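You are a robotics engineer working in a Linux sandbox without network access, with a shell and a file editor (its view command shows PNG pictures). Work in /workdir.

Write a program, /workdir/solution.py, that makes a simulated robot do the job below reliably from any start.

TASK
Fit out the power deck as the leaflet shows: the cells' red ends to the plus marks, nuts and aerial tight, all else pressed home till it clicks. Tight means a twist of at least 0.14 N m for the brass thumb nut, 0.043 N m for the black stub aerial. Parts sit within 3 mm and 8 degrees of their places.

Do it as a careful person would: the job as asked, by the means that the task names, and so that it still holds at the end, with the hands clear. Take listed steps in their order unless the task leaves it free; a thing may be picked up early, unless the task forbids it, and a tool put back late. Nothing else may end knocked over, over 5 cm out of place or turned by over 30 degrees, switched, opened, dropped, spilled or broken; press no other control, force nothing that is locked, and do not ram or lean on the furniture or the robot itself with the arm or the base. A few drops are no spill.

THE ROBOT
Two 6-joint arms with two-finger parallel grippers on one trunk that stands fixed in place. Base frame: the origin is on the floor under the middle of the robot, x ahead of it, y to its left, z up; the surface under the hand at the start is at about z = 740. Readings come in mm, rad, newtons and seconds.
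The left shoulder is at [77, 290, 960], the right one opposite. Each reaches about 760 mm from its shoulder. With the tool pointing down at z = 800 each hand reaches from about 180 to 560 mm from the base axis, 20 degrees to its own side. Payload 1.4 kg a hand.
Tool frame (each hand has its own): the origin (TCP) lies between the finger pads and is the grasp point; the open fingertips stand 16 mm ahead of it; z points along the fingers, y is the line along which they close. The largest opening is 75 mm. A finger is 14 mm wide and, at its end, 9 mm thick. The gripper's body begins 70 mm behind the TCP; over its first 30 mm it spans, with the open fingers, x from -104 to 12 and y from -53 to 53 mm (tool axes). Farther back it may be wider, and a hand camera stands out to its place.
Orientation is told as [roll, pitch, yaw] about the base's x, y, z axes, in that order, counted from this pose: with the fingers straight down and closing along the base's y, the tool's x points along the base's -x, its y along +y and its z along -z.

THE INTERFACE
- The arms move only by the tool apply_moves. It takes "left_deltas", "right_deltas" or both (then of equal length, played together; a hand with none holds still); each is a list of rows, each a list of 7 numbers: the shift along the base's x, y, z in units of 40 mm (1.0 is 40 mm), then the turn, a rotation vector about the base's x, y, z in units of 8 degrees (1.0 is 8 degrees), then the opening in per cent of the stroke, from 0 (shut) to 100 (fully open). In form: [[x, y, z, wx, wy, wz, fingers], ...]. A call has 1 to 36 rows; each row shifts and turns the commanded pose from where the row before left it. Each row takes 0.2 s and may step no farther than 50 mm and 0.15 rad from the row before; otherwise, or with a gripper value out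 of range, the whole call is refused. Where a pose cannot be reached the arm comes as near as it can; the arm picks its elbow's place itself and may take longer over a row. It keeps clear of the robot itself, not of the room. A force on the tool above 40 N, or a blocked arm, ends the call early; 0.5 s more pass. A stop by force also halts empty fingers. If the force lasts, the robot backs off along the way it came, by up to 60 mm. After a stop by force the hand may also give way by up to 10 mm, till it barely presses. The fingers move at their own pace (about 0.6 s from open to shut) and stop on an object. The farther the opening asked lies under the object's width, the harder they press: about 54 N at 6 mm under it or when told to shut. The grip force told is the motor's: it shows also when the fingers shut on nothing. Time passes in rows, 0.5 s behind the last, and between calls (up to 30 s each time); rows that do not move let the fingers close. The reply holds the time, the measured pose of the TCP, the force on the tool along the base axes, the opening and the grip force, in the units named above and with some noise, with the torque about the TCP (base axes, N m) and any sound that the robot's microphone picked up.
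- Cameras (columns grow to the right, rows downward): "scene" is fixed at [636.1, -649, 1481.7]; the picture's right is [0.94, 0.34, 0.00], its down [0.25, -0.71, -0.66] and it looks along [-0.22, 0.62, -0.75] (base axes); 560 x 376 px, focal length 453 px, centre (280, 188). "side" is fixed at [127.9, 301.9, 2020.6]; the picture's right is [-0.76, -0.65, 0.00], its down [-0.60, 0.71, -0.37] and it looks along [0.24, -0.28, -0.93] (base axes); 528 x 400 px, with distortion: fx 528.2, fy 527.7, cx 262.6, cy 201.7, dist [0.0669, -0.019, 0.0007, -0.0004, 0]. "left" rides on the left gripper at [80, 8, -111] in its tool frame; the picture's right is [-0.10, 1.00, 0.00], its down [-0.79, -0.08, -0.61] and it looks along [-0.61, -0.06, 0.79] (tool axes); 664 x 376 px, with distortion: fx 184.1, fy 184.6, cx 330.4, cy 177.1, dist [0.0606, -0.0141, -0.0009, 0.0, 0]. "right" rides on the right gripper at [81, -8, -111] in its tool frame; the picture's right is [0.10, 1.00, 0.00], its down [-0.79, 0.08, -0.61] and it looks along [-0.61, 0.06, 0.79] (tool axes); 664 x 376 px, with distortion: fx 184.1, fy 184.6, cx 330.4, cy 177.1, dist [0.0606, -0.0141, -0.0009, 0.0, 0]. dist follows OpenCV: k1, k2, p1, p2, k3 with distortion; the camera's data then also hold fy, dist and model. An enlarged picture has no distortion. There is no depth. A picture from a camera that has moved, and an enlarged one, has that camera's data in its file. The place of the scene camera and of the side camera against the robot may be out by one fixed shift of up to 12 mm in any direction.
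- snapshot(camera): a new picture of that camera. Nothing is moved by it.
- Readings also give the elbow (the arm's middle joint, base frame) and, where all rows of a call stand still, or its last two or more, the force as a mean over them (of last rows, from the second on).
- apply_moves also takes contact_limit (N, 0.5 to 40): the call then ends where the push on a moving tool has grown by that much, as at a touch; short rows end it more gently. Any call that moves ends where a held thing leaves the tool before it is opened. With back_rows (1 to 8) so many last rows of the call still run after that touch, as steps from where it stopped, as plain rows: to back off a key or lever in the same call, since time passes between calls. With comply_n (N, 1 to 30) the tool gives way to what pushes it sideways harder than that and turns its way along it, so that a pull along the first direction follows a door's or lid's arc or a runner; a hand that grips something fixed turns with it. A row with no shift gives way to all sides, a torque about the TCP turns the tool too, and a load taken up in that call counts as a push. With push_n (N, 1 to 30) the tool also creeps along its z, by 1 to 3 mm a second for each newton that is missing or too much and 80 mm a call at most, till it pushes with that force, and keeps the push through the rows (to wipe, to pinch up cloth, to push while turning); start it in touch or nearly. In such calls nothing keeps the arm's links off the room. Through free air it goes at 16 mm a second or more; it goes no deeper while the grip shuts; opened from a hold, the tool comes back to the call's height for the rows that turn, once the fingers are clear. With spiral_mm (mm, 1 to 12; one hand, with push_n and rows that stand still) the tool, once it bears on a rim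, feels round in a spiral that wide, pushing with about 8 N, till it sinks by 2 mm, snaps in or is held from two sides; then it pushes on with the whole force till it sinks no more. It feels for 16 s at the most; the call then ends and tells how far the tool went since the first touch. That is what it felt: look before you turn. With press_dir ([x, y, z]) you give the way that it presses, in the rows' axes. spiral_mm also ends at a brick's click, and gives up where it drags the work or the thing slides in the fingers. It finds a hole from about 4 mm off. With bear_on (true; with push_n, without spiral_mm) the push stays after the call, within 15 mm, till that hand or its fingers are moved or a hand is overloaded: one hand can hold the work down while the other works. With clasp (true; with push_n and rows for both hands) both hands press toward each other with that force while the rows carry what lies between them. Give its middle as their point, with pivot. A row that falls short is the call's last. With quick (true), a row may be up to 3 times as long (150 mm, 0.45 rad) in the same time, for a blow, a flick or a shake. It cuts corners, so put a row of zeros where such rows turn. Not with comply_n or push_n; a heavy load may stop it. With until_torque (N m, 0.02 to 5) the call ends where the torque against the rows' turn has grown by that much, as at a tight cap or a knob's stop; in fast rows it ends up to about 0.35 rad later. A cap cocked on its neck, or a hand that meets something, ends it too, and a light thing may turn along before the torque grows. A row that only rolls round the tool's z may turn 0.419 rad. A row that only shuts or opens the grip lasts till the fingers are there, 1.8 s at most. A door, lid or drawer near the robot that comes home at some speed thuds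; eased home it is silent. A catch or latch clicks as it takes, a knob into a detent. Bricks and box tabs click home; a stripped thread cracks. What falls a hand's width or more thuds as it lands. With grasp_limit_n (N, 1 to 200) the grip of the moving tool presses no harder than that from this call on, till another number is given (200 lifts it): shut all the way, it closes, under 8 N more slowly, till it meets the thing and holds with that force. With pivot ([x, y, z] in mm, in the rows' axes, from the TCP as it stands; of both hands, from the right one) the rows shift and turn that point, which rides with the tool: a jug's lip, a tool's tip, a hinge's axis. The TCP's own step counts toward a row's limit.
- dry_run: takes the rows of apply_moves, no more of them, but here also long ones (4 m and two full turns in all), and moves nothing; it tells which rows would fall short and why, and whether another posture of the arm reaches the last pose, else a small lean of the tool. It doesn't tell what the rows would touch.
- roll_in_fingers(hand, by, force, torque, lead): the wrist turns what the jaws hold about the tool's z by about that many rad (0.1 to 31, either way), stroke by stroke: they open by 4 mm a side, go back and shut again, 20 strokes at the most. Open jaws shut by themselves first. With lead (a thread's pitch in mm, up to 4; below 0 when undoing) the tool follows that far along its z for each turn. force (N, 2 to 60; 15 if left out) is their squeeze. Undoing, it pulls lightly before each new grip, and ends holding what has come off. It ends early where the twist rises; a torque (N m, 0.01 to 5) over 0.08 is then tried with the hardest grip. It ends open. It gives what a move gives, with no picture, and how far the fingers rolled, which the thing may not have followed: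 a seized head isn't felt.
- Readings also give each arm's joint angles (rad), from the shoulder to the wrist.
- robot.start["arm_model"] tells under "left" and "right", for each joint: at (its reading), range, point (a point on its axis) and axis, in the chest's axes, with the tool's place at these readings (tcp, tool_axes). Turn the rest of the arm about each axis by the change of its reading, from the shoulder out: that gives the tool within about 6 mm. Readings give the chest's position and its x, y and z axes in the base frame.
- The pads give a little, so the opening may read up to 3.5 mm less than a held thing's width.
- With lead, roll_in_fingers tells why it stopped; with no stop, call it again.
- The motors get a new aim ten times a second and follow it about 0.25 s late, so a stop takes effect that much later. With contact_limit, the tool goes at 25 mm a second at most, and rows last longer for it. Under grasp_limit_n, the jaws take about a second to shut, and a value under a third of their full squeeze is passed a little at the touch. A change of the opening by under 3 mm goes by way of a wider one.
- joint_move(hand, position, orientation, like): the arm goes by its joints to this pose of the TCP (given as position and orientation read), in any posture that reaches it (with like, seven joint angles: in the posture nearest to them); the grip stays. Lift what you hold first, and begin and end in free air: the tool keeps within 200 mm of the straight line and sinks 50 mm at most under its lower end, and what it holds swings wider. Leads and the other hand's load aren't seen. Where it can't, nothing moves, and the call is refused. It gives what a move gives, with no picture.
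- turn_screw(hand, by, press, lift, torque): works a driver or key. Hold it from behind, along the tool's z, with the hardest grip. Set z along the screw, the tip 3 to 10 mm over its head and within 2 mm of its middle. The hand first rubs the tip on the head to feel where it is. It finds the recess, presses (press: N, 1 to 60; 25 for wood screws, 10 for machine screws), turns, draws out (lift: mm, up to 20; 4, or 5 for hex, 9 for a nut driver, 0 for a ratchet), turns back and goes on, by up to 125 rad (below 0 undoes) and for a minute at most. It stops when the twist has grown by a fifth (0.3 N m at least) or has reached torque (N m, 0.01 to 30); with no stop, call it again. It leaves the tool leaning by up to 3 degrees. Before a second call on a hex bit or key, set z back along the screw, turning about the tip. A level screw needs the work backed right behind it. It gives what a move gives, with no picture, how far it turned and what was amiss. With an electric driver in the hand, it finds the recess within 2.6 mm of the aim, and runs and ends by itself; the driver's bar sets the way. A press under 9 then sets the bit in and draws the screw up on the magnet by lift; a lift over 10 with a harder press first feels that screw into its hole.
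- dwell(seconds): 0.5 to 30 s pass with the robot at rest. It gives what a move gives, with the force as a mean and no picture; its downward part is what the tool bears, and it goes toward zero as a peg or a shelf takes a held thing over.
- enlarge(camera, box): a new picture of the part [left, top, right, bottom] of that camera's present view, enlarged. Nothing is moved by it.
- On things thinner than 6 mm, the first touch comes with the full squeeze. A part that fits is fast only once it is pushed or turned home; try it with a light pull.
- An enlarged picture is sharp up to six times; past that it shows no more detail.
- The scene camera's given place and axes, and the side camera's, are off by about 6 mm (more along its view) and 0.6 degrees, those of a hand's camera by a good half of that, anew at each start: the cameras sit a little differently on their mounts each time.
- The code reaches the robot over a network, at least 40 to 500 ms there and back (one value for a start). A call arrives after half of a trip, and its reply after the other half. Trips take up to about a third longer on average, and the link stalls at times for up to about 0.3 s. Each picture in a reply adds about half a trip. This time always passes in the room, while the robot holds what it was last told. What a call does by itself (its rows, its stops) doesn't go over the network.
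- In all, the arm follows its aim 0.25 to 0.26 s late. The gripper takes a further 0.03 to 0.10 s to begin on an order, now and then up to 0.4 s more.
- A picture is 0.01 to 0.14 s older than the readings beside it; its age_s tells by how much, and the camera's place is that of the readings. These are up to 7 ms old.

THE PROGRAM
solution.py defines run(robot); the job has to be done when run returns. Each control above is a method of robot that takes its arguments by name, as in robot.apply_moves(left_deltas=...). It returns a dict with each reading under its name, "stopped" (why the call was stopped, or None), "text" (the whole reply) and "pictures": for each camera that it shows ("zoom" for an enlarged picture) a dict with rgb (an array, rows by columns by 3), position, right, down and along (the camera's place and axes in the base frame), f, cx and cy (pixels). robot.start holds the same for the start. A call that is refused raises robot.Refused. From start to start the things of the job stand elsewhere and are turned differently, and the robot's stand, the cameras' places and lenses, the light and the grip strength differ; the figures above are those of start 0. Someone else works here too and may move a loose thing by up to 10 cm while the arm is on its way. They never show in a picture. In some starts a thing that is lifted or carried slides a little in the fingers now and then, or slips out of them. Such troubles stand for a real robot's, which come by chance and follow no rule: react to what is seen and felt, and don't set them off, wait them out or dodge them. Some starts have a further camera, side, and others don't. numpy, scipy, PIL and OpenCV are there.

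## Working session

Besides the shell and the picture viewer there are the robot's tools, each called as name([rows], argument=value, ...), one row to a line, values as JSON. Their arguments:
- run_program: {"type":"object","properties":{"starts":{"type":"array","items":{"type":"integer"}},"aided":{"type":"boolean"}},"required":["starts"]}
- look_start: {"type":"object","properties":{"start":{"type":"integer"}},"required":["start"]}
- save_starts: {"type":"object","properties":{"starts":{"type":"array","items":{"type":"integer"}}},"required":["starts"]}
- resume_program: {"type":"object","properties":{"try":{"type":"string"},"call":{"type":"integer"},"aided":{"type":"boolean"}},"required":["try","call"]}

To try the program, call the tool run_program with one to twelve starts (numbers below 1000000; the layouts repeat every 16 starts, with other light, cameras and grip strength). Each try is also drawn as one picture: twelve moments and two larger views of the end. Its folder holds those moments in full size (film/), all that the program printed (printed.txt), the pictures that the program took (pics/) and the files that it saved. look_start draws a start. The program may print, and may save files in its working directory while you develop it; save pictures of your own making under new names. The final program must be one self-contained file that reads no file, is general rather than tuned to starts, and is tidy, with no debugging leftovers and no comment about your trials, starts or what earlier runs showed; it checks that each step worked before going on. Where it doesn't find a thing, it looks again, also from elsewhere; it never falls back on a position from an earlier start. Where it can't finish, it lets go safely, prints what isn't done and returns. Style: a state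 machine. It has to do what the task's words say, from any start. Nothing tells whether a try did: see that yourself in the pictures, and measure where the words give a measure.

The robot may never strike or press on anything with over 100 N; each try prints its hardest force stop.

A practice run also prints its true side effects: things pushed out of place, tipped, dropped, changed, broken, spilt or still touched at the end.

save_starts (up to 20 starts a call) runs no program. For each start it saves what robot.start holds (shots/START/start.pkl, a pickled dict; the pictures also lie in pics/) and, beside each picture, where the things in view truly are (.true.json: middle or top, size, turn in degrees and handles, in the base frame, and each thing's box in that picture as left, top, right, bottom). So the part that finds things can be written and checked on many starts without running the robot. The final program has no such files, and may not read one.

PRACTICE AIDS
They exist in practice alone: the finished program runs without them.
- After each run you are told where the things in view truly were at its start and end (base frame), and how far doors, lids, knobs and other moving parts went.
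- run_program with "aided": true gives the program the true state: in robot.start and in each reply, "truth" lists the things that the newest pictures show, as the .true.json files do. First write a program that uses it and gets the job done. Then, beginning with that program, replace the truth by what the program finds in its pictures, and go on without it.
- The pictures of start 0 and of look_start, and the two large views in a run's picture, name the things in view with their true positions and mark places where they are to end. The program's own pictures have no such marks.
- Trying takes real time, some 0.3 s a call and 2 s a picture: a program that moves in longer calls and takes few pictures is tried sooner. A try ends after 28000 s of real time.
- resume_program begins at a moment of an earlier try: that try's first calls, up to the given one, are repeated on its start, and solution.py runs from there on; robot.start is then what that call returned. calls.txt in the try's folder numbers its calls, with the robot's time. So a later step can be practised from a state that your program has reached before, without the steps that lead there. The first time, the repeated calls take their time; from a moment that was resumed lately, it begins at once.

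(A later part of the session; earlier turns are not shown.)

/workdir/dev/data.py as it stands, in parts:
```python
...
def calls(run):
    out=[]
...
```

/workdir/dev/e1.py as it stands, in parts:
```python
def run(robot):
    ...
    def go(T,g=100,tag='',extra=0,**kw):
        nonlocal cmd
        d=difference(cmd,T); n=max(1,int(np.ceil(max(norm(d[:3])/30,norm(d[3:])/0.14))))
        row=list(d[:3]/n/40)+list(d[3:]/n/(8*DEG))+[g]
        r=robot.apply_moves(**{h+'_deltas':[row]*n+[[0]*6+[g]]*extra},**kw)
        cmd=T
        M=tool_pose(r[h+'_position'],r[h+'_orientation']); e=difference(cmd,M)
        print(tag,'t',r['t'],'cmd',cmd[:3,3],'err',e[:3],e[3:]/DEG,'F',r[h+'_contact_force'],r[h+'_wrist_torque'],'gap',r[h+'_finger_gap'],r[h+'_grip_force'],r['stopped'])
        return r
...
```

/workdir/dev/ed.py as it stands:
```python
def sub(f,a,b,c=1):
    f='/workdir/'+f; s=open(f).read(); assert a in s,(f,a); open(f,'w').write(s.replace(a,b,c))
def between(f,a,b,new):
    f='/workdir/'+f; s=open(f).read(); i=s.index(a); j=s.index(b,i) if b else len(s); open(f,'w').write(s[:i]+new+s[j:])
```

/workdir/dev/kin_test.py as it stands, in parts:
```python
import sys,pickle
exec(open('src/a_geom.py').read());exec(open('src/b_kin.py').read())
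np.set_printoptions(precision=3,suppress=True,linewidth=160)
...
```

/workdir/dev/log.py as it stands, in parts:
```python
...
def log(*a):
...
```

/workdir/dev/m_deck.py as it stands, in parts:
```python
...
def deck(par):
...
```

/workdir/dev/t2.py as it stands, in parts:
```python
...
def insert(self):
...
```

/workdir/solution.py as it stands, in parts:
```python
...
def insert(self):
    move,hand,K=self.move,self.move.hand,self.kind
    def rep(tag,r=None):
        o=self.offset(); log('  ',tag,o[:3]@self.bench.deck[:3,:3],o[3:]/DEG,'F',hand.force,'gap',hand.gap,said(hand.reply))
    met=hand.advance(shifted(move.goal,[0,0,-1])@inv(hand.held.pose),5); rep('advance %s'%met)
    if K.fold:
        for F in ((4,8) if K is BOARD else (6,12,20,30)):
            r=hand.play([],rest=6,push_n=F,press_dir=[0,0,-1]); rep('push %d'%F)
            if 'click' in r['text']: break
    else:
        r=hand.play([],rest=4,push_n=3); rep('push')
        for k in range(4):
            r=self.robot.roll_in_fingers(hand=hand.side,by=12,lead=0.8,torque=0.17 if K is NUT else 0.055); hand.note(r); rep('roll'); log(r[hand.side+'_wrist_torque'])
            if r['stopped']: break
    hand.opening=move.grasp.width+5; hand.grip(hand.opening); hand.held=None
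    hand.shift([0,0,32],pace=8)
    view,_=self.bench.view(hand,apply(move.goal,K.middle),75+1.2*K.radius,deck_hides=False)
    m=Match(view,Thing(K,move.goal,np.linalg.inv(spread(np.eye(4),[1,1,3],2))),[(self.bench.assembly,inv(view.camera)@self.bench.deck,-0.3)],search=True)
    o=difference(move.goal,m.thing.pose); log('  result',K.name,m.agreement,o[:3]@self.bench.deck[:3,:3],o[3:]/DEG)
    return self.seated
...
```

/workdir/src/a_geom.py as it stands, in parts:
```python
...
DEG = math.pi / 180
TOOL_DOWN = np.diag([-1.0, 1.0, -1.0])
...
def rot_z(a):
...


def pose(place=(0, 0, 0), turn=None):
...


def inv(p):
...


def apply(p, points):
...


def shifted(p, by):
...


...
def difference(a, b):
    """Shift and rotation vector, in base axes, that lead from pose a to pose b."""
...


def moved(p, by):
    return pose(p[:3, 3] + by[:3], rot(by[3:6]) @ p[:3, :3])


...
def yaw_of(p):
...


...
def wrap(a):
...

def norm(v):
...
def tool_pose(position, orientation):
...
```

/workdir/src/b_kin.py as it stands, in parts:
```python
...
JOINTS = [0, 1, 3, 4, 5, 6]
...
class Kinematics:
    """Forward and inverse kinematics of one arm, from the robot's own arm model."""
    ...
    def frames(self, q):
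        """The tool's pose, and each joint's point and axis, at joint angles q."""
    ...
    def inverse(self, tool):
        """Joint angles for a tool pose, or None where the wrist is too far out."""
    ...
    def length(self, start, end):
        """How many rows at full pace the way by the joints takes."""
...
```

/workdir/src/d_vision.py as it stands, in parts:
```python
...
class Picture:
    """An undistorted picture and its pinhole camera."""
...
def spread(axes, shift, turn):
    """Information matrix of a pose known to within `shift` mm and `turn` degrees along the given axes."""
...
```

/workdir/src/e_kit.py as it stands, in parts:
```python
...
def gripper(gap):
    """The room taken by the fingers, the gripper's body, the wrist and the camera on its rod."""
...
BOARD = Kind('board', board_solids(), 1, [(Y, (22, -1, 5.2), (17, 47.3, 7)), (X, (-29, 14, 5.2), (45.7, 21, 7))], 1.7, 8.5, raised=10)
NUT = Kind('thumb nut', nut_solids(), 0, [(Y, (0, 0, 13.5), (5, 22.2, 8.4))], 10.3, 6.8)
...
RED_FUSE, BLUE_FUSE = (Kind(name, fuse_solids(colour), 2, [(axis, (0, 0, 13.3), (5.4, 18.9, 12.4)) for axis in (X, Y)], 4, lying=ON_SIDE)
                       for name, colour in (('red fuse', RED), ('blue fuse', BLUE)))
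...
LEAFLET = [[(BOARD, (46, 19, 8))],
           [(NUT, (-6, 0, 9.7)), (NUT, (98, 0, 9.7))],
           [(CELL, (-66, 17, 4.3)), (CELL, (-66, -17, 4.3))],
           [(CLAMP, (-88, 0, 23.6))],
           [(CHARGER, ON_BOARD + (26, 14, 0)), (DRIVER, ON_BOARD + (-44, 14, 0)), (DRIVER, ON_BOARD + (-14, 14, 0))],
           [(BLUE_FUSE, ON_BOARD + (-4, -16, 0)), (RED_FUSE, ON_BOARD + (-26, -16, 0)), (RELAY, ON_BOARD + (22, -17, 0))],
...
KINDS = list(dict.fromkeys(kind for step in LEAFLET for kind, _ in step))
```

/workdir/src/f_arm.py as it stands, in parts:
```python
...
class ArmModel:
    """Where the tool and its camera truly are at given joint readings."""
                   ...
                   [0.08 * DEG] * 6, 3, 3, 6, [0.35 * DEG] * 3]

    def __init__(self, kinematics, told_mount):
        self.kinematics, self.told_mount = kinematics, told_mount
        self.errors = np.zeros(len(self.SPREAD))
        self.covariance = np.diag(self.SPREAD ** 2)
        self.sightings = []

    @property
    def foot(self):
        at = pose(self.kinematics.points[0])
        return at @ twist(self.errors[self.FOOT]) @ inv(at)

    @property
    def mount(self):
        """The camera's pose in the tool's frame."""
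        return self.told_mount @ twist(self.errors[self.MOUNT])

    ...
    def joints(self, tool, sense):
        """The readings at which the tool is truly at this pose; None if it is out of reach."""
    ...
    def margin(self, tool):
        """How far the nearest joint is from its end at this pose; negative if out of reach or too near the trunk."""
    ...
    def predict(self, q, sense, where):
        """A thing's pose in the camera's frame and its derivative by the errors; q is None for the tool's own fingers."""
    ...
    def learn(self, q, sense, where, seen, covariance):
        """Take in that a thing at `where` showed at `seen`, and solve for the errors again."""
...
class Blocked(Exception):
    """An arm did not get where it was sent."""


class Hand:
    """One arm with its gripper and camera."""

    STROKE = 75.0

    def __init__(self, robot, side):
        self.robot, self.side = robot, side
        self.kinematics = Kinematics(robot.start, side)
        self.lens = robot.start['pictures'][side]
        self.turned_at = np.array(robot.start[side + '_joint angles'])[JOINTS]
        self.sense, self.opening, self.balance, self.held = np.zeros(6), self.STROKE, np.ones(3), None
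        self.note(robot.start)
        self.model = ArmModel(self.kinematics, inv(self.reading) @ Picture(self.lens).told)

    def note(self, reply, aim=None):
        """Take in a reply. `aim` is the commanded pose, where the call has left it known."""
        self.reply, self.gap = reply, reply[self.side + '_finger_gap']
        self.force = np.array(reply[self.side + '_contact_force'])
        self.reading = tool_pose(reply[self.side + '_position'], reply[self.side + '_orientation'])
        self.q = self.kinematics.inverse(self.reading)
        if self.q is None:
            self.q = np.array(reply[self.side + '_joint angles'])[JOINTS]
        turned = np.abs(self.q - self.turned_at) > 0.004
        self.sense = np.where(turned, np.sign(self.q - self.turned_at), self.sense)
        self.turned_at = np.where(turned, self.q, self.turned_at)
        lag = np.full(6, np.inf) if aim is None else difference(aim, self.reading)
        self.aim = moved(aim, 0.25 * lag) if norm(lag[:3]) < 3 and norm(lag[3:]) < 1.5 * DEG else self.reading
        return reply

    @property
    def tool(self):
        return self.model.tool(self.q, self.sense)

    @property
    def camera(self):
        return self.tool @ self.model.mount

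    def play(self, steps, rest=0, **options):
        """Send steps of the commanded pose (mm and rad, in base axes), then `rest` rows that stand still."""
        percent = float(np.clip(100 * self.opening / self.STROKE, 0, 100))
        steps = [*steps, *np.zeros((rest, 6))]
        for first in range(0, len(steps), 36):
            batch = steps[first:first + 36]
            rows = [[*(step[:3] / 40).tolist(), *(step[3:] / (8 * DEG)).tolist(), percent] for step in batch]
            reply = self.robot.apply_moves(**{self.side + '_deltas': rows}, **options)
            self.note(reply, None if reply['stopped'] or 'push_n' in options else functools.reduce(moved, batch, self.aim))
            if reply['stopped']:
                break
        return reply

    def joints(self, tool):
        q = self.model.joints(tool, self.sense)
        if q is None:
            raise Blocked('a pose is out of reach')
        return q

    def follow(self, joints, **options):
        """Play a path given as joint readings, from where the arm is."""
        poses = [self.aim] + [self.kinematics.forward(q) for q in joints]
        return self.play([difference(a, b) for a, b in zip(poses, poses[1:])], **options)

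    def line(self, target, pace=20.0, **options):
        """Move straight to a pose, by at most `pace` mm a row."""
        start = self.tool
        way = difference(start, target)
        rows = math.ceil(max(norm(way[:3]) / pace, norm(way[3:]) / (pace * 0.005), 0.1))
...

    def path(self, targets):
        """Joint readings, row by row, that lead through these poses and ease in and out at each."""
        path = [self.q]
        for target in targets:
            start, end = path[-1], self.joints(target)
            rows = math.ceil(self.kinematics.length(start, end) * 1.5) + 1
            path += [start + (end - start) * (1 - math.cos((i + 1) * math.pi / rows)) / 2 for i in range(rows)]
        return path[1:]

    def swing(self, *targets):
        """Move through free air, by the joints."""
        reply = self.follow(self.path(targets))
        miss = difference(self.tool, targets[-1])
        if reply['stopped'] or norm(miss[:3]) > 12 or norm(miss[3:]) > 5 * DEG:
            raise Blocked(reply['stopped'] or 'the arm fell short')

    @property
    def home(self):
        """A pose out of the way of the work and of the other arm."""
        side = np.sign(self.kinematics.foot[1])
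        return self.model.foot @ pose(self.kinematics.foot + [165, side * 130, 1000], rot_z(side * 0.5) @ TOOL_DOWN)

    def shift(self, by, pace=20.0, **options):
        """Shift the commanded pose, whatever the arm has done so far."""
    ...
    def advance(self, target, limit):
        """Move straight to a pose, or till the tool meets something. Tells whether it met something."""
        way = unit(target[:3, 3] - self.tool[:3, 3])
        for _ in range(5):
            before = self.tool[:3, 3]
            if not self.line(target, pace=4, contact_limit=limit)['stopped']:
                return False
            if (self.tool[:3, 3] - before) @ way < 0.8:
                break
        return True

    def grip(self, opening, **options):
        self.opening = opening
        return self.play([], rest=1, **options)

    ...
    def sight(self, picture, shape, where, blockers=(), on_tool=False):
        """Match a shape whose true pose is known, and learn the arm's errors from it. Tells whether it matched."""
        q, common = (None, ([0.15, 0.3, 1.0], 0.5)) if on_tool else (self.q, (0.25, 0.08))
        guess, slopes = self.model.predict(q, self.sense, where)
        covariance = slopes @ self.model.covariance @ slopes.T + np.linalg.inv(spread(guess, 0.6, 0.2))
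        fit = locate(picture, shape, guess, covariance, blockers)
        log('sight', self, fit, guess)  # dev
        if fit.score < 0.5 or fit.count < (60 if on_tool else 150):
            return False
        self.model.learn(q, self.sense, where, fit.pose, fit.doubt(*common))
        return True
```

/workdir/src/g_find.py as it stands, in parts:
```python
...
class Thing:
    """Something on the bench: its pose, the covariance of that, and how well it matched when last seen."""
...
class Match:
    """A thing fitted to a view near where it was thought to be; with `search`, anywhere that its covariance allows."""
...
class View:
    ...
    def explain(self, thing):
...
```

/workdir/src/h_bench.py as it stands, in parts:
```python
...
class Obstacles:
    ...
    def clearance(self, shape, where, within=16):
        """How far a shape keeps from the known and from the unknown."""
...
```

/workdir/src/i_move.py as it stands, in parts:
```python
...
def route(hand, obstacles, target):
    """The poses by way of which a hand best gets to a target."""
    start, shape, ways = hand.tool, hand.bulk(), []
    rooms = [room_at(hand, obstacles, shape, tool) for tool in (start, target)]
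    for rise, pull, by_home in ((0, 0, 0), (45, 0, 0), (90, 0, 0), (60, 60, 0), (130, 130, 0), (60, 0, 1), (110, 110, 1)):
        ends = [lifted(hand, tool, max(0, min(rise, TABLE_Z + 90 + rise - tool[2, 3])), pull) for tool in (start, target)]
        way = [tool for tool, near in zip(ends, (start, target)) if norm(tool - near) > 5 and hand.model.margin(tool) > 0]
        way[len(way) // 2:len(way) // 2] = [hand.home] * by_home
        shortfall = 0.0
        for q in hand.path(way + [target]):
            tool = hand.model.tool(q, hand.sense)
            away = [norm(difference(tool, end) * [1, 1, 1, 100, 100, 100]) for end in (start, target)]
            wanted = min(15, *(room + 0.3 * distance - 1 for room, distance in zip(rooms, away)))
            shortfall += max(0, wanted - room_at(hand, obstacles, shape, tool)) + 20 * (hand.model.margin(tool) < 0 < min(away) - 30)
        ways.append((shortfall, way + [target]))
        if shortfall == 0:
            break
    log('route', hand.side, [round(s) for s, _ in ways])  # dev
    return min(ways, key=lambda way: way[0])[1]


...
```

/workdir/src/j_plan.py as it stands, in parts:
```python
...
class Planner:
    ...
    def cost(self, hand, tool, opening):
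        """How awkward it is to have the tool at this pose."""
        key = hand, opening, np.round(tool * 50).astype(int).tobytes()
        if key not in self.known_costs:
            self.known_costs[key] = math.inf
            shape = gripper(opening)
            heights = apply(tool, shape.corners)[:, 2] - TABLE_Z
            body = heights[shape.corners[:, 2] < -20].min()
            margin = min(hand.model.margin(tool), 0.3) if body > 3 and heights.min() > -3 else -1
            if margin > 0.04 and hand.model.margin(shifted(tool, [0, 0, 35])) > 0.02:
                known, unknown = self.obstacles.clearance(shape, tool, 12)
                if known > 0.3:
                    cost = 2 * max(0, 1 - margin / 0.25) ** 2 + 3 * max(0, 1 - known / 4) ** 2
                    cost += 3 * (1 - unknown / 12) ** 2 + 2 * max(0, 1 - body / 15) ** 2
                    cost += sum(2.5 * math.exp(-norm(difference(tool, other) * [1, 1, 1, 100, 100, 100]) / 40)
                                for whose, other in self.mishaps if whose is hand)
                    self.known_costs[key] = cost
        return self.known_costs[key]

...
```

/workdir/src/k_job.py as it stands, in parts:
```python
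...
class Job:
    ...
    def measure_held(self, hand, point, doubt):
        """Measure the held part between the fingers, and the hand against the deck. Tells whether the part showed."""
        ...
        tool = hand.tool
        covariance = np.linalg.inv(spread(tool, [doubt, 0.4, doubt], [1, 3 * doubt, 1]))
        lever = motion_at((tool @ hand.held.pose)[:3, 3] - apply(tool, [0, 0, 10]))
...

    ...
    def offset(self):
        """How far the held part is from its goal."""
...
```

View /workdir/pics/m.png

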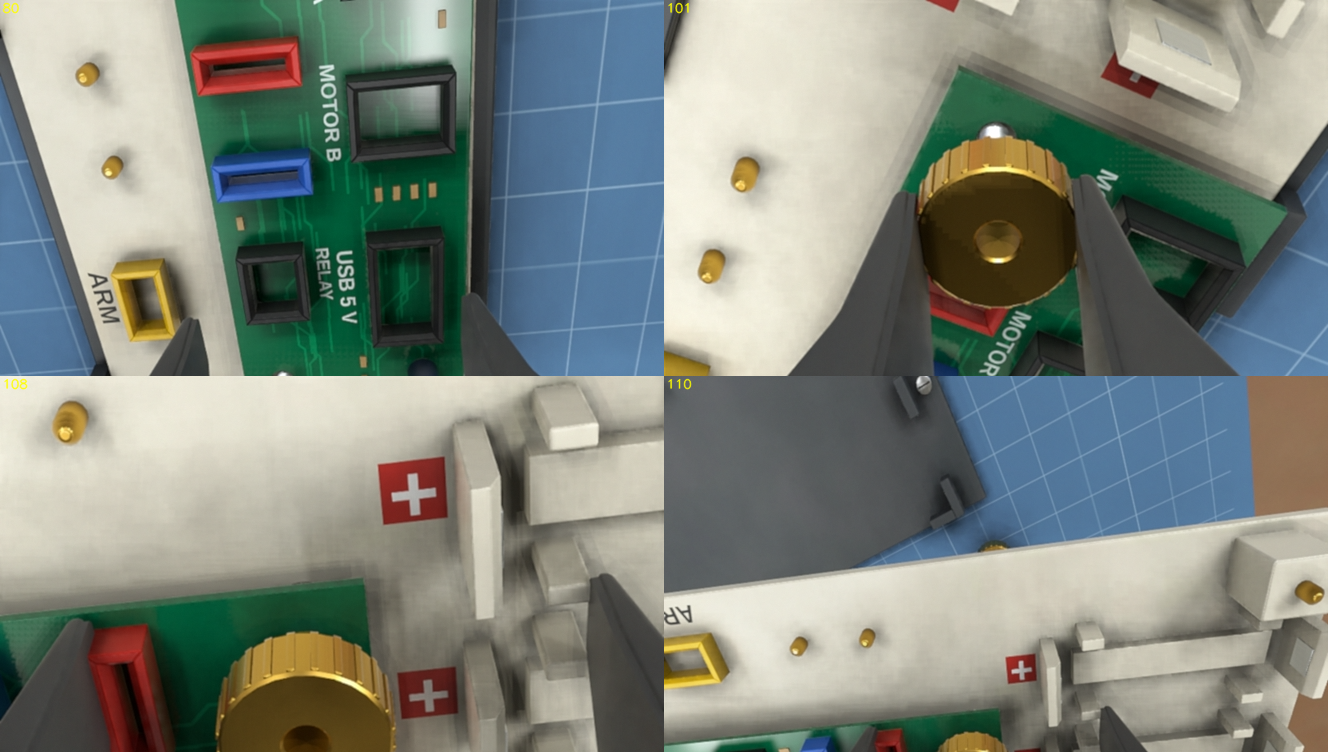

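```bash
cd /workdir && cat dev/base.py
cat > dev/stiff.py <<'E'
import sys; sys.path.insert(0,'/workdir/dev')
from base import *
from data import calls
for run in ('016_start17','016_start24','015_start16'):
  cs=calls(run); st=cs[0][3]
  for side in ('left','right'):
    K=Kinematics(st,side); aim=tool_pose(st[side+'_position'],st[side+'_orientation']); rows=[]
    for n,name,kw,r,dt in cs[1:]:
        if name!='apply_moves': continue
        if side+'_deltas' not in kw: continue
        if r['stopped'] or 'push_n' in kw: break
        for row in kw[side+'_deltas']:
            aim=moved(aim,np.r_[np.array(row[:3])*40,np.array(row[3:6])*8*DEG])
        rd=tool_pose(r[side+'_position'],r[side+'_orientation']); q=K.inverse(rd); qa=K.inverse(aim)
        tool,pts,ax=K.frames(q)
        F=np.array(r[side+'_contact_force']); T=np.array(r[side+'_wrist_torque'])
        tau=np.array([a@(np.cross((tool[:3,3]-p)/1000,F)+T) for p,a in zip(pts,ax)])
        rows.append(np.r_[qa-q,tau,difference(aim,rd)])
    rows=np.array(rows)
    print(run,side,len(rows),'dq deg',rows[:,:6].std(0)/DEG,'tau',rows[:,6:12].std(0),'slope',np.array([np.polyfit(rows[:,j],rows[:,6+j],1)[0] for j in range(6)]),'corr',np.array([np.corrcoef(rows[:,j],rows[:,6+j])[0,1] for j in range(6)]))
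    print('   mean lag',rows[:,12:15].mean(0),rows[:,12:15].std(0))
E
python3 dev/stiff.py
```

```text
exec(open('/workdir/dev/v.py').read())
import json,time
LAY={int(k):v for k,v in json.load(open('/workdir/dev/layouts.json')).items()}
DK={n:(380,40,-90) for n in range(16)}; DK.update({0:(380,-60,-90),3:(330,-10,-90),6:(330,-110,-90),9:(380,-110,-90),10:(330,-10,-90),12:(346,262,-45),15:(330,-10,-90)})
NAMES={'green main board':BOARD,'brass thumb nut':NUT,'teal round cell':CELL,'orange cell clamp':CLAMP,'finned motor driver':DRIVER,'green charger module':CHARGER,'red fuse':RED_FUSE,'blue fuse':BLUE_FUSE,'black relay':RELAY,'grey radio receiver':RECEIVER,'black stub aerial':AERIAL,'yellow arming link':LINK}
KINDS=list(NAMES.values())+[STAND]
def truth(run,D):
    n=int(run.split('start')[1])%16; x,y,a=DK[n]; M=D@inv(pose([x,y,748],rot_z(a*DEG)))
    return [(NAMES[t['name']],apply(M,t['centre'])) for t in LAY[n] if t['name'] in NAMES]

def survey_view(run,n,k,P,bal={}):
    side=P[n]['cam']
    if (run,side) not in bal:
        for n2,k2 in kept(run,'survey'):
            if P[n2]['cam']==side:
                g=white_balance(pic(P[n2]),DECK.shape,inv(k2['camera'])@k2['D'])
                if (g!=1).any(): bal[run,side]=g; print(run,side,g); break
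    m=dict(P[n]['meta']); m['rgb']=rgb(P[n]); p=Picture(m,bal.get((run,side),1.0)); cam=k['camera']
    return View(p,cam,k['D'],[(Shape(gripper(12).solids[:8],50),inv(k['mount']),1.5),(DECK.shape,inv(cam)@k['D'],1.0)])
016_start17 left 22 dq deg [0.07 0.22 0.29 0.23 0.2  0.21] tau [0.22 0.29 0.41 0.34 0.09 0.07] slope [-98.63  -1.61 -16.19   8.9    5.69  -6.42] corr [-0.55 -0.02 -0.2   0.1   0.21 -0.34]
   mean lag [-0.23 -0.03  0.25] [0.38 0.35 0.73]
016_start17 right 44 dq deg [0.13 0.27 0.48 0.36 0.21 0.16] tau [0.18 0.38 0.64 0.54 0.07 0.06] slope [  5.54  26.14 -21.83  24.81  -0.84  -0.07] corr [ 0.07  0.33 -0.28  0.29 -0.04 -0.  ]
   mean lag [ 0.11 -0.29 -0.69] [0.59 0.75 0.73]
016_start24 left 29 dq deg [0.12 0.32 0.52 0.33 0.15 0.2 ] tau [0.22 0.38 0.59 0.49 0.09 0.06] slope [-40.78  26.66 -30.24  40.98   8.3   -2.47] corr [-0.38  0.4  -0.46  0.48  0.23 -0.14]
   mean lag [0.6  0.18 0.41] [0.64 0.76 0.82]
016_start24 right 21 dq deg [0.11 0.16 0.3  0.25 0.2  0.19] tau [0.2  0.25 0.57 0.44 0.09 0.07] slope [ 5.43 -7.11  7.13  5.54 -1.78 -3.94] corr [ 0.05 -0.08  0.07  0.05 -0.07 -0.19]
   mean lag [0.21 0.23 0.16] [0.33 0.53 0.65]
015_start16 left 24 dq deg [0.15 0.3  0.5  0.3  0.17 0.25] tau [0.21 0.29 0.62 0.49 0.09 0.05] slope [ 0.75 -0.34 -2.47 -2.32  1.19 -0.27] corr [ 0.01 -0.01 -0.03 -0.02  0.04 -0.02]
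   mean lag [-0.3  -0.17 -0.55] [0.72 0.71 0.49]
015_start16 right 30 dq deg [0.17 0.28 0.31 0.22 0.17 0.24] tau [0.19 0.22 0.52 0.39 0.11 0.05] slope [  7.82   6.17 -28.09  11.72  -0.34  -3.43] corr [ 0.12  0.14 -0.3   0.12 -0.01 -0.31]
   mean lag [-0.9   0.68  0.34] [0.96 0.68 0.86]
```

```bash
cd /workdir && cat > /tmp/e.py <<'E'
import sys; sys.path.insert(0,'/workdir/dev')
from ed import *
between('src/f_arm.py','class Hand:','    def joints(self, tool):\n        q = self','''class Hand:
    """One arm with its gripper and camera.

    `aim` is the commanded pose, `sense` the side of its play that each joint lies on, and `drift` what the last
    picture showed of an error that the model does not explain.
    """

    STROKE = 75.0

    def __init__(self, robot, side):
        self.robot, self.side = robot, side
        self.kinematics = Kinematics(robot.start, side)
        self.lens = robot.start['pictures'][side]
        self.q, self.sense, self.drift = np.array(robot.start[side + '_joint angles'])[JOINTS], np.zeros(6), np.zeros(3)
        self.opening, self.balance, self.held = self.STROKE, np.ones(3), None
        self.note(robot.start)
        self.aim = self.reading
        self.model = ArmModel(self.kinematics, inv(self.reading) @ Picture(self.lens).told)

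    def note(self, reply, corners=()):
        """Take in a reply; `corners` are joint readings that the arm has passed on its way."""
        self.reply, self.gap = reply, reply[self.side + '_finger_gap']
        self.force = np.array(reply[self.side + '_contact_force'])
        self.reading = tool_pose(reply[self.side + '_position'], reply[self.side + '_orientation'])
        now = self.kinematics.inverse(self.reading)
        for q in (*corners, np.array(reply[self.side + '_joint angles'])[JOINTS] if now is None else now):
            self.q, self.sense = q, np.clip(self.sense + (q - self.q) / (0.1 * DEG), -1, 1)

    @property
    def tool(self):
        return shifted(self.model.tool(self.q, self.sense), self.drift)

    @property
    def camera(self):
        return self.tool @ self.model.mount

    def play(self, steps, rest=0, corners=(), **options):
        """Send steps of the commanded pose (mm and rad, in base axes), then `rest` rows that stand still."""
        percent = float(np.clip(100 * self.opening / self.STROKE, 0, 100))
        steps = [*steps, *np.zeros((rest, 6))]
        for first in range(0, len(steps), 36):
            batch = steps[first:first + 36]
            rows = [[*(step[:3] / 40).tolist(), *(step[3:] / (8 * DEG)).tolist(), percent] for step in batch]
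            reply = self.robot.apply_moves(**{self.side + '_deltas': rows}, **options)
            self.note(reply, [q for row, q in corners if first <= row < first + 36])
            way = list(itertools.accumulate(batch, moved, initial=self.aim))
            self.aim = way[-1]
            if 'sound' in reply['text'] or reply['stopped']: log('   said', [l[:150] for l in reply['text'].split('\\n') if not l.startswith(('left', 'right', 'chest', 't:'))])  # dev
            if reply['stopped']:
                on_line = [moved(start, step * share) for start, step in zip(way, batch) for share in np.linspace(0, 1, 21)]
                self.aim = min(on_line if 'line' in reply['stopped'] else [self.reading], key=lambda aim: apart(aim, self.reading))
                if 'left the tool' in reply['stopped']:
                    raise Dropped('a part slipped out of the fingers')
                break
        return reply

''')
sub('src/f_arm.py','''    """An arm did not get where it was sent."""
''','''    """An arm did not get where it was sent."""


class Dropped(Exception):
    """A hand lost what it held."""
''')
sub('src/f_arm.py','q = self.model.joints(tool, self.sense)','q = self.model.joints(shifted(tool, -self.drift), self.sense)')
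between('src/f_arm.py','    def path(self, targets):','    @property\n    def home','''    def path(self, targets):
        """Joint readings, row by row, that lead through these poses and ease in and out at each; and the corners."""
        path, corners = [self.q], []
        for target in targets:
            start, end = path[-1], self.joints(target)
            rows = math.ceil(self.kinematics.length(start, end) * 1.5) + 1
            corners.append((len(path) - 1, start))
            path += [start + (end - start) * (1 - math.cos((i + 1) * math.pi / rows)) / 2 for i in range(rows)]
        return path[1:], corners

    def swing(self, *targets):
        """Move through free air, by the joints."""
        self.drift = np.zeros(3)
        path, corners = self.path(targets)
        reply = self.follow(path, corners=corners)
        lag, miss = difference(self.aim, self.reading), difference(self.tool, targets[-1])
        self.aim = moved(self.aim, lag * (0.25 if norm(lag[:3]) < 3 and norm(lag[3:]) < 1.5 * DEG else 1))
        if reply['stopped'] or norm(miss[:3]) > 12 or norm(miss[3:]) > 5 * DEG:
            raise Blocked(reply['stopped'] or 'the arm fell short')

''')
sub('src/i_move.py','hand.path(way + [target]):','hand.path(way + [target])[0]:')
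sub('src/i_move.py','norm(difference(tool, end) * [1, 1, 1, 100, 100, 100])','apart(tool, end)')
sub('src/j_plan.py','''sum(2.5 * math.exp(-norm(difference(tool, other) * [1, 1, 1, 100, 100, 100]) / 40)
                                for whose, other in self.mishaps if whose is hand)''','''sum(2.5 * math.exp(-apart(tool, other) / 40) for whose, other in self.mishaps if whose is hand)''')
sub('src/a_geom.py','def moved(p, by):','''def apart(a, b):
    """How far two poses are from each other, a turn counting as at 100 mm from its axis."""
    return norm(difference(a, b) * [1, 1, 1, 100, 100, 100])


def moved(p, by):''')
sub('src/f_arm.py','''    def grip(self, opening, **options):''','''    def stir(self, radius, depth=2.0):
        """Bear down lightly and go round in a spiral, out and back, so that what is held finds its hole."""
        shares = np.linspace(0, 1, 60)
        reach = radius * np.minimum(shares / 0.7, (1 - shares) / 0.3)
        points = np.c_[reach * np.cos(30 * shares), reach * np.sin(30 * shares), np.full(60, -depth), np.zeros((60, 3))]
        self.play(np.diff(points, axis=0, prepend=0))

    def press(self, force):
        """Push straight down with so many newtons. Tells whether something clicked."""
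        down = -self.model.foot[2, :3]
        reply = self.play([], rest=5, push_n=force, press_dir=down.tolist())
        self.aim = shifted(self.aim, down * (down @ (self.reading - self.aim)[:3, 3]))
        return 'click' in reply['text']

    def grip(self, opening, **options):''')
sub('src/f_arm.py','''        self.model.learn(q, self.sense, where, fit.pose, fit.doubt(*common))
        return True''','''        drift = np.diag([0.0 if on_tool else 0.6 ** 2] * 3 + [0] * 3)
        doubt = fit.doubt(*common) + drift
        self.model.learn(q, self.sense, where, fit.pose, doubt)
        miss = difference(self.model.predict(q, self.sense, where)[0], fit.pose)
        self.drift = -self.camera[:3, :3] @ (drift @ np.linalg.solve(doubt, miss))[:3]
        if not on_tool: log('   drift', self.drift, self.sense)  # dev
        return True''')
sub('src/f_arm.py','''            if not self.line(target, pace=4, contact_limit=limit)['stopped']:''','''            if not self.line(target, pace=3, contact_limit=limit)['stopped']:''')
sub('src/k_job.py','''[1, 3 * doubt, 1]))''','''[1, (3 if self.kind.fold else 0.7) * doubt, 1]))''')
E
python3 /tmp/e.py
cat > dev/t2.py <<'E'
def said(r): return [l[:60] for l in r['text'].split('\n') if not l.startswith(('left','right','chest','t:'))]
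def rep(self,tag):
    hand=self.move.hand; D=self.bench.deck[:3,:3]
    o=self.offset(); lag=difference(hand.reading,hand.aim)
    log('  ',tag,o[:3]@D,o[3:]@D/DEG,'F',np.array(hand.reply.get(hand.side+'_mean force',hand.force))@D,'lag',lag[:3]@D,'gap',hand.gap,said(hand.reply) or '')
def insert(self):
    move,hand,K=self.move,self.move.hand,self.kind
    target=shifted(move.goal,[0,0,-1])@inv(hand.held.pose)
    met=hand.advance(target,5); rep(self,'advance %s'%met)
    for radius in (2.5,4):
        if self.offset()[2]>K.entry-(2.5 if K.fold else 1.3):
            hand.stir(radius); rep(self,'stir')
            met=hand.advance(target,5); rep(self,'advance %s'%met)
    if K.fold:
        for F in ((4,) if K is BOARD else (5,9,13,18,24,30)):
            c=hand.press(F); rep(self,'push %d'%F)
            if c: break
    else:
        screw(self)
    hand.held=None; hand.grip(move.grasp.width+5,grasp_limit_n=200); rep2=hand.gap
    hand.line(shifted(hand.tool,[0,0,20+K.shape.corners[:,2].max()*0.75]),pace=8)
    result(self)
    return self.seated
def result(self,z=0):
    move,hand,K=self.move,self.move.hand,self.kind
    view,_=self.bench.view(hand,apply(move.goal,K.middle),75+1.2*K.radius,deck_hides=False)
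    m=Match(view,Thing(K,shifted(move.goal,[0,0,z]),np.linalg.inv(spread(np.eye(4),[.5,.5,3],2))),[(self.bench.assembly,inv(view.camera)@self.bench.deck,-0.3)],search=True)
    o=difference(move.goal,m.thing.pose); log('  result',K.name,m.agreement,o[:3]@self.bench.deck[:3,:3],o[3:]/DEG)
    return o
def screw(self):
    move,hand,K=self.move,self.move.hand,self.kind
    obstacles=self.bench.obstacles(); opening=round(move.grasp.width+7)
    tool0=hand.tool; axis=move.goal[:3,3]; yaw0=yaw_of(tool0)
    level_z=axis[2]+(27.7 if K is NUT else 29)
    def at(a,dz=0): return pose([*axis[:2],level_z+dz],rot_z(yaw0+math.pi+a)@TOOL_DOWN)
    ok=lambda a: hand.model.margin(at(a))>0.12 and obstacles.clearance(gripper(opening),at(a))[0]>0.5
    lo=hi=0.0
    while lo>-4 and ok(lo-0.1): lo-=0.1
    while hi<4 and ok(hi+0.1): hi+=0.1
    log('  span',lo,hi)
    def tell(tag):
        lag=difference(hand.reading,hand.aim); r=hand.reply
        log('  ',tag,'a %.3f'%wrap(yaw_of(hand.tool)-yaw0),'lag',lag[:3],'%.4f'%lag[5],'T',r[hand.side+'_wrist_torque'],'F',hand.force,'gap',hand.gap,r[hand.side+'_grip_force'],said(r) or '')
    def arc(poses,**o): return hand.follow([hand.joints(p) for p in poses],**o)
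    about=pose((hand.tool@hand.held.pose)[:3,3])
    n=int(-lo/0.12)
    hand.shift([0,0,-2],grasp_limit_n=15)
    if n: arc([shifted(about@pose(turn=rot_z(-0.12*(i+1)))@inv(about)@tool0,[0,0,-2]) for i in range(n)],until_torque=0.1); tell('first')
    a=-0.12*n; total=-a; hand.shift([0,0,1.5]); held=hand.held; hand.held=None; dz=hand.tool[2,3]-level_z
    for stroke in range(24):
        hand.grip(opening)
        n=math.ceil(abs(hi-a)/0.13)+1
        arc([at(a+(hi-a)*(i+1)/n,dz*(1-(i+1)/n)) for i in range(n)]); dz=0
        if stroke%2==0: o=result(self,2); log('   total',total)
        hand.grip(0,grasp_limit_n=15); tell('grip')
        n=math.ceil((hi-lo)/0.12)
        r=arc([at(hi+(lo-hi)*(i+1)/n,-1.5) for i in range(n)],until_torque=0.08 if K is NUT else 0.04); tell('stroke')
        a=lo+wrap(yaw_of(hand.tool)-yaw0-lo-2)+2; total+=hi-a
        if r['stopped'] and a>lo+0.5 and total>4:
            hand.grip(0,grasp_limit_n=200); tell('hard')
            for k in range(12):
                arc([at(a-0.03*(k+1),-1)],rest=1); tell('step')
                if abs(hand.reply[hand.side+'_wrist_torque'][2])>(0.25 if K is NUT and self.move.seat[0]<0 else 0.9 if K is NUT else 0.5) or 'crack' in hand.reply['text']: break
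            a=a-0.03*(k+1)
            if k<11 or abs(hand.reply[hand.side+'_wrist_torque'][2])>0.15: break
    log('   total',total); hand.held=held
Job.insert=insert
def step(self,state):
    try: return state()
    except (Blocked,Dropped) as e:
        log('TROUBLE',repr(e)); self.troubles=getattr(self,'troubles',0)+1
        for h in self.hands:
            if h.held: h.held=None; h.grip(h.gap+8,grasp_limit_n=200); h.shift([0,0,40])
        return self.choose if self.troubles<4 else None
Job.step=step
LEAFLET[5]=LEAFLET[5][2:]; KINDS.remove(RED_FUSE); KINDS.remove(BLUE_FUSE); KINDS+=[RED_FUSE,BLUE_FUSE]
E
dev/mk.sh dev/x_run.py dev/t2.py dev/wrap.py
```

```text
2043 solution.py
```

run_program(starts=[17,16,19,22])

```text
start 17: the program ran to its end; ended at 887 s after 349 calls; force stops 0; side effects: none; picture: runs/017_start17/film.png
truly, at the start (base frame, mm): green main board middle [544.0, 176.0, 755.0], turned -102.0 degrees; brass thumb nut middle [454.0, 242.0, 749.0], turned 72.0 degrees; brass thumb nut middle [465.0, 160.0, 749.0], turned -177.0 degrees; teal round cell middle [500.0, -106.0, 749.0], turned -164.0 degrees; teal round cell middle [569.0, 36.0, 757.0], turned -97.0 degrees; orange cell clamp middle [468.0, -219.0, 745.0], turned -65.0 degrees; finned motor driver middle [353.0, -177.0, 750.0], turned 135.0 degrees; finned motor driver middle [306.0, -110.0, 750.0], turned 84.0 degrees; green charger module middle [519.0, -278.0, 748.0], turned -168.0 degrees; red fuse middle [276.0, -68.0, 743.0], turned 78.0 degrees; blue fuse middle [555.0, -229.0, 743.0], turned 15.0 degrees; black relay middle [286.0, 23.0, 752.0], turned 64.0 degrees; grey radio receiver middle [284.0, 133.0, 750.0], turned 62.0 degrees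; black stub aerial middle [596.0, -137.0, 771.0], turned 145.0 degrees; yellow arming link middle [586.0, -91.0, 756.0], turned 125.0 degrees; pickup rear right wheel middle [352.0, -494.0, 766.0], turned to 0.0 degrees (shut 0.0, open 360.0)
truly, at the end (base frame, mm): green main board middle [399.0, -6.0, 762.0], turned -90.0 degrees; brass thumb nut middle [380.0, 46.0, 768.0], turned -33.0 degrees; brass thumb nut middle [380.0, -58.0, 768.0], turned 70.0 degrees; teal round cell middle [500.0, -106.0, 749.0], turned -164.0 degrees; teal round cell middle [569.0, 36.0, 757.0], turned -97.0 degrees; orange cell clamp middle [468.0, -219.0, 745.0], turned -65.0 degrees; finned motor driver middle [353.0, -177.0, 750.0], turned 135.0 degrees; finned motor driver middle [306.0, -110.0, 750.0], turned 84.0 degrees; green charger module middle [519.0, -278.0, 748.0], turned -168.0 degrees; red fuse middle [276.0, -68.0, 743.0], turned 78.0 degrees; blue fuse middle [555.0, -229.0, 743.0], turned 15.0 degrees; black relay middle [286.0, 23.0, 752.0], turned 64.0 degrees; grey radio receiver middle [284.0, 133.0, 750.0], turned 62.0 degrees; black stub aerial middle [596.0, -137.0, 771.0], turned 145.0 degrees; yellow arming link middle [586.0, -91.0, 756.0], turned 125.0 degrees; grey cell stand middle [548.0, 10.0, 746.0], turned -97.0 degrees
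truly, parts that move: pickup rear right wheel turns from 0 (shut) to 360 (open) degrees: 0 at the start, 0 to 0 on the way, 0 at the end
not done: the cell is out of reach

start 16: the program ran to its end; ended at 1844 s after 600 calls; force stops 0; side effects: none; picture: runs/017_start16/film.png
truly, at the start (base frame, mm): green main board middle [574.0, 109.0, 755.0], turned -115.0 degrees; brass thumb nut middle [280.0, 40.0, 749.0], turned 147.0 degrees; brass thumb nut middle [630.0, -28.0, 749.0], turned -55.0 degrees; teal round cell middle [340.0, 194.0, 749.0], turned -130.0 degrees; teal round cell middle [302.0, 99.0, 749.0], turned 29.0 degrees; orange cell clamp middle [425.0, -345.0, 745.0], turned -14.0 degrees; finned motor driver middle [478.0, -135.0, 750.0], turned 5.0 degrees; finned motor driver middle [474.0, -82.0, 750.0], turned 122.0 degrees; green charger module middle [400.0, -246.0, 748.0], turned -98.0 degrees; red fuse middle [289.0, -14.0, 743.0], turned 155.0 degrees; blue fuse middle [360.0, -195.0, 745.0], turned 90.0 degrees; black relay middle [551.0, -357.0, 752.0], turned -170.0 degrees; grey radio receiver middle [454.0, 120.0, 750.0], turned 119.0 degrees; black stub aerial middle [625.0, -290.0, 771.0], turned 174.0 degrees; yellow arming link middle [283.0, -142.0, 756.0], turned -74.0 degrees; black mudguard middle [325.0, -455.0, 750.0], turned -88.0 degrees
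truly, at the end (base frame, mm): green main board middle [405.0, 20.0, 770.0], turned -40.0 degrees; brass thumb nut middle [353.0, 39.0, 777.0], turned 156.0 degrees; brass thumb nut middle [387.0, -200.0, 751.0], turned -103.0 degrees; teal round cell middle [319.0, 91.0, 776.0], turned -41.0 degrees; teal round cell middle [302.0, 101.0, 749.0], turned 29.0 degrees; orange cell clamp middle [425.0, -345.0, 745.0], turned -14.0 degrees; finned motor driver middle [478.0, -135.0, 750.0], turned 5.0 degrees; finned motor driver middle [474.0, -82.0, 750.0], turned 122.0 degrees; green charger module middle [400.0, -246.0, 748.0], turned -98.0 degrees; red fuse middle [289.0, -14.0, 743.0], turned 155.0 degrees; blue fuse middle [360.0, -195.0, 745.0], turned 90.0 degrees; black relay middle [551.0, -357.0, 752.0], turned -170.0 degrees; grey radio receiver middle [454.0, 120.0, 750.0], turned 119.0 degrees; black stub aerial middle [625.0, -290.0, 771.0], turned 174.0 degrees; yellow arming link middle [283.0, -142.0, 756.0], turned -74.0 degrees; black mudguard middle [379.0, -455.0, 750.0], turned -93.0 degrees
truly, parts that move: pickup rear right wheel turns from 0 (shut) to 360 (open) degrees: 0 at the start, 0 to 0 on the way, 0 at the end
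not done: the cell was not found

start 19: the program ran to its end; ended at 1555 s after 566 calls; force stops 0; side effects: none; picture: runs/017_start19/film.png
truly, at the start (base frame, mm): green main board middle [505.0, 181.0, 755.0], turned -86.0 degrees; brass thumb nut middle [218.0, 82.0, 749.0], turned 26.0 degrees; brass thumb nut middle [567.0, 0.0, 749.0], turned -50.0 degrees; teal round cell middle [251.0, 202.0, 749.0], turned 69.0 degrees; teal round cell middle [343.0, 189.0, 749.0], turned 100.0 degrees; orange cell clamp middle [568.0, -310.0, 745.0], turned -58.0 degrees; finned motor driver middle [531.0, -181.0, 750.0], turned -93.0 degrees; finned motor driver middle [463.0, -328.0, 750.0], turned 107.0 degrees; green charger module middle [343.0, -208.0, 748.0], turned -140.0 degrees; red fuse middle [275.0, -260.0, 743.0], turned -60.0 degrees; blue fuse middle [443.0, -172.0, 743.0], turned -101.0 degrees; black relay middle [428.0, 84.0, 752.0], turned 143.0 degrees; grey radio receiver middle [408.0, 177.0, 750.0], turned -106.0 degrees; black stub aerial middle [595.0, -117.0, 771.0], turned -169.0 degrees; yellow arming link middle [423.0, -10.0, 756.0], turned -72.0 degrees; cream power deck middle [330.0, -10.0, 761.0], turned -90.0 degrees
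truly, at the end (base frame, mm): green main board middle [348.0, -57.0, 762.0], turned -90.0 degrees; brass thumb nut middle [330.0, -4.0, 768.0], turned 4.0 degrees; brass thumb nut middle [330.0, -108.0, 768.0], turned 136.0 degrees; teal round cell middle [313.0, 56.0, 762.0], turned -90.0 degrees; teal round cell middle [347.0, 56.0, 762.0], turned -91.0 degrees; orange cell clamp middle [395.0, -200.0, 745.0], turned -14.0 degrees; finned motor driver middle [531.0, -181.0, 750.0], turned -93.0 degrees; finned motor driver middle [463.0, -328.0, 750.0], turned 107.0 degrees; green charger module middle [337.0, -201.0, 749.0], turned -142.0 degrees; red fuse middle [275.0, -260.0, 743.0], turned -60.0 degrees; blue fuse middle [500.0, -157.0, 743.0], turned -112.0 degrees; black relay middle [428.0, 84.0, 752.0], turned 143.0 degrees; grey radio receiver middle [408.0, 177.0, 750.0], turned -106.0 degrees; black stub aerial middle [595.0, -117.0, 771.0], turned -169.0 degrees; yellow arming link middle [423.0, -10.0, 756.0], turned -72.0 degrees; cream power deck middle [330.0, -10.0, 761.0], turned -90.0 degrees
truly, parts that move: pickup rear right wheel turns from 0 (shut) to 360 (open) degrees: 0 at the start, 0 to 0 on the way, 0 at the end

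start 22: the program ran to its end; ended at 1311 s after 423 calls; force stops 1, the hardest at 40 N; side effects: pd cell2 is still touched; picture: runs/017_start22/film.png
truly, at the start (base frame, mm): green main board middle [494.0, 68.0, 755.0], turned -87.0 degrees; brass thumb nut middle [265.0, 121.0, 749.0], turned 46.0 degrees; brass thumb nut middle [419.0, 95.0, 749.0], turned -55.0 degrees; teal round cell middle [232.0, 45.0, 749.0], turned 72.0 degrees; teal round cell middle [301.0, 55.0, 749.0], turned 55.0 degrees; orange cell clamp middle [520.0, -382.0, 745.0], turned -114.0 degrees; finned motor driver middle [281.0, -433.0, 750.0], turned -177.0 degrees; finned motor driver middle [416.0, -118.0, 750.0], turned -148.0 degrees; green charger module middle [496.0, -271.0, 748.0], turned -25.0 degrees; red fuse middle [593.0, -170.0, 743.0], turned -29.0 degrees; blue fuse middle [237.0, -94.0, 743.0], turned -137.0 degrees; black relay middle [223.0, -228.0, 752.0], turned 78.0 degrees; grey radio receiver middle [371.0, 88.0, 750.0], turned 110.0 degrees; black stub aerial middle [505.0, -324.0, 771.0], turned 143.0 degrees; yellow arming link middle [431.0, -239.0, 756.0], turned -174.0 degrees; cream power deck middle [330.0, -110.0, 761.0], turned -90.0 degrees
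truly, at the end (base frame, mm): green main board middle [361.0, -153.0, 770.0], turned -86.0 degrees; brass thumb nut middle [345.0, -206.0, 773.0], turned -48.0 degrees; brass thumb nut middle [226.0, -81.0, 749.0], turned 34.0 degrees; teal round cell middle [317.0, -43.0, 774.0], turned -87.0 degrees; teal round cell middle [316.0, 36.0, 889.0], turned -38.0 degrees; orange cell clamp middle [520.0, -382.0, 745.0], turned -114.0 degrees; finned motor driver middle [281.0, -433.0, 750.0], turned -177.0 degrees; finned motor driver middle [416.0, -118.0, 750.0], turned -148.0 degrees; green charger module middle [496.0, -271.0, 748.0], turned -25.0 degrees; red fuse middle [593.0, -170.0, 743.0], turned -29.0 degrees; blue fuse middle [238.0, -97.0, 743.0], turned -141.0 degrees; black relay middle [223.0, -228.0, 752.0], turned 78.0 degrees; grey radio receiver middle [371.0, 88.0, 750.0], turned 110.0 degrees; black stub aerial middle [505.0, -324.0, 771.0], turned 143.0 degrees; yellow arming link middle [431.0, -239.0, 756.0], turned -174.0 degrees; cream power deck middle [339.0, -108.0, 768.0], turned -86.0 degrees
```

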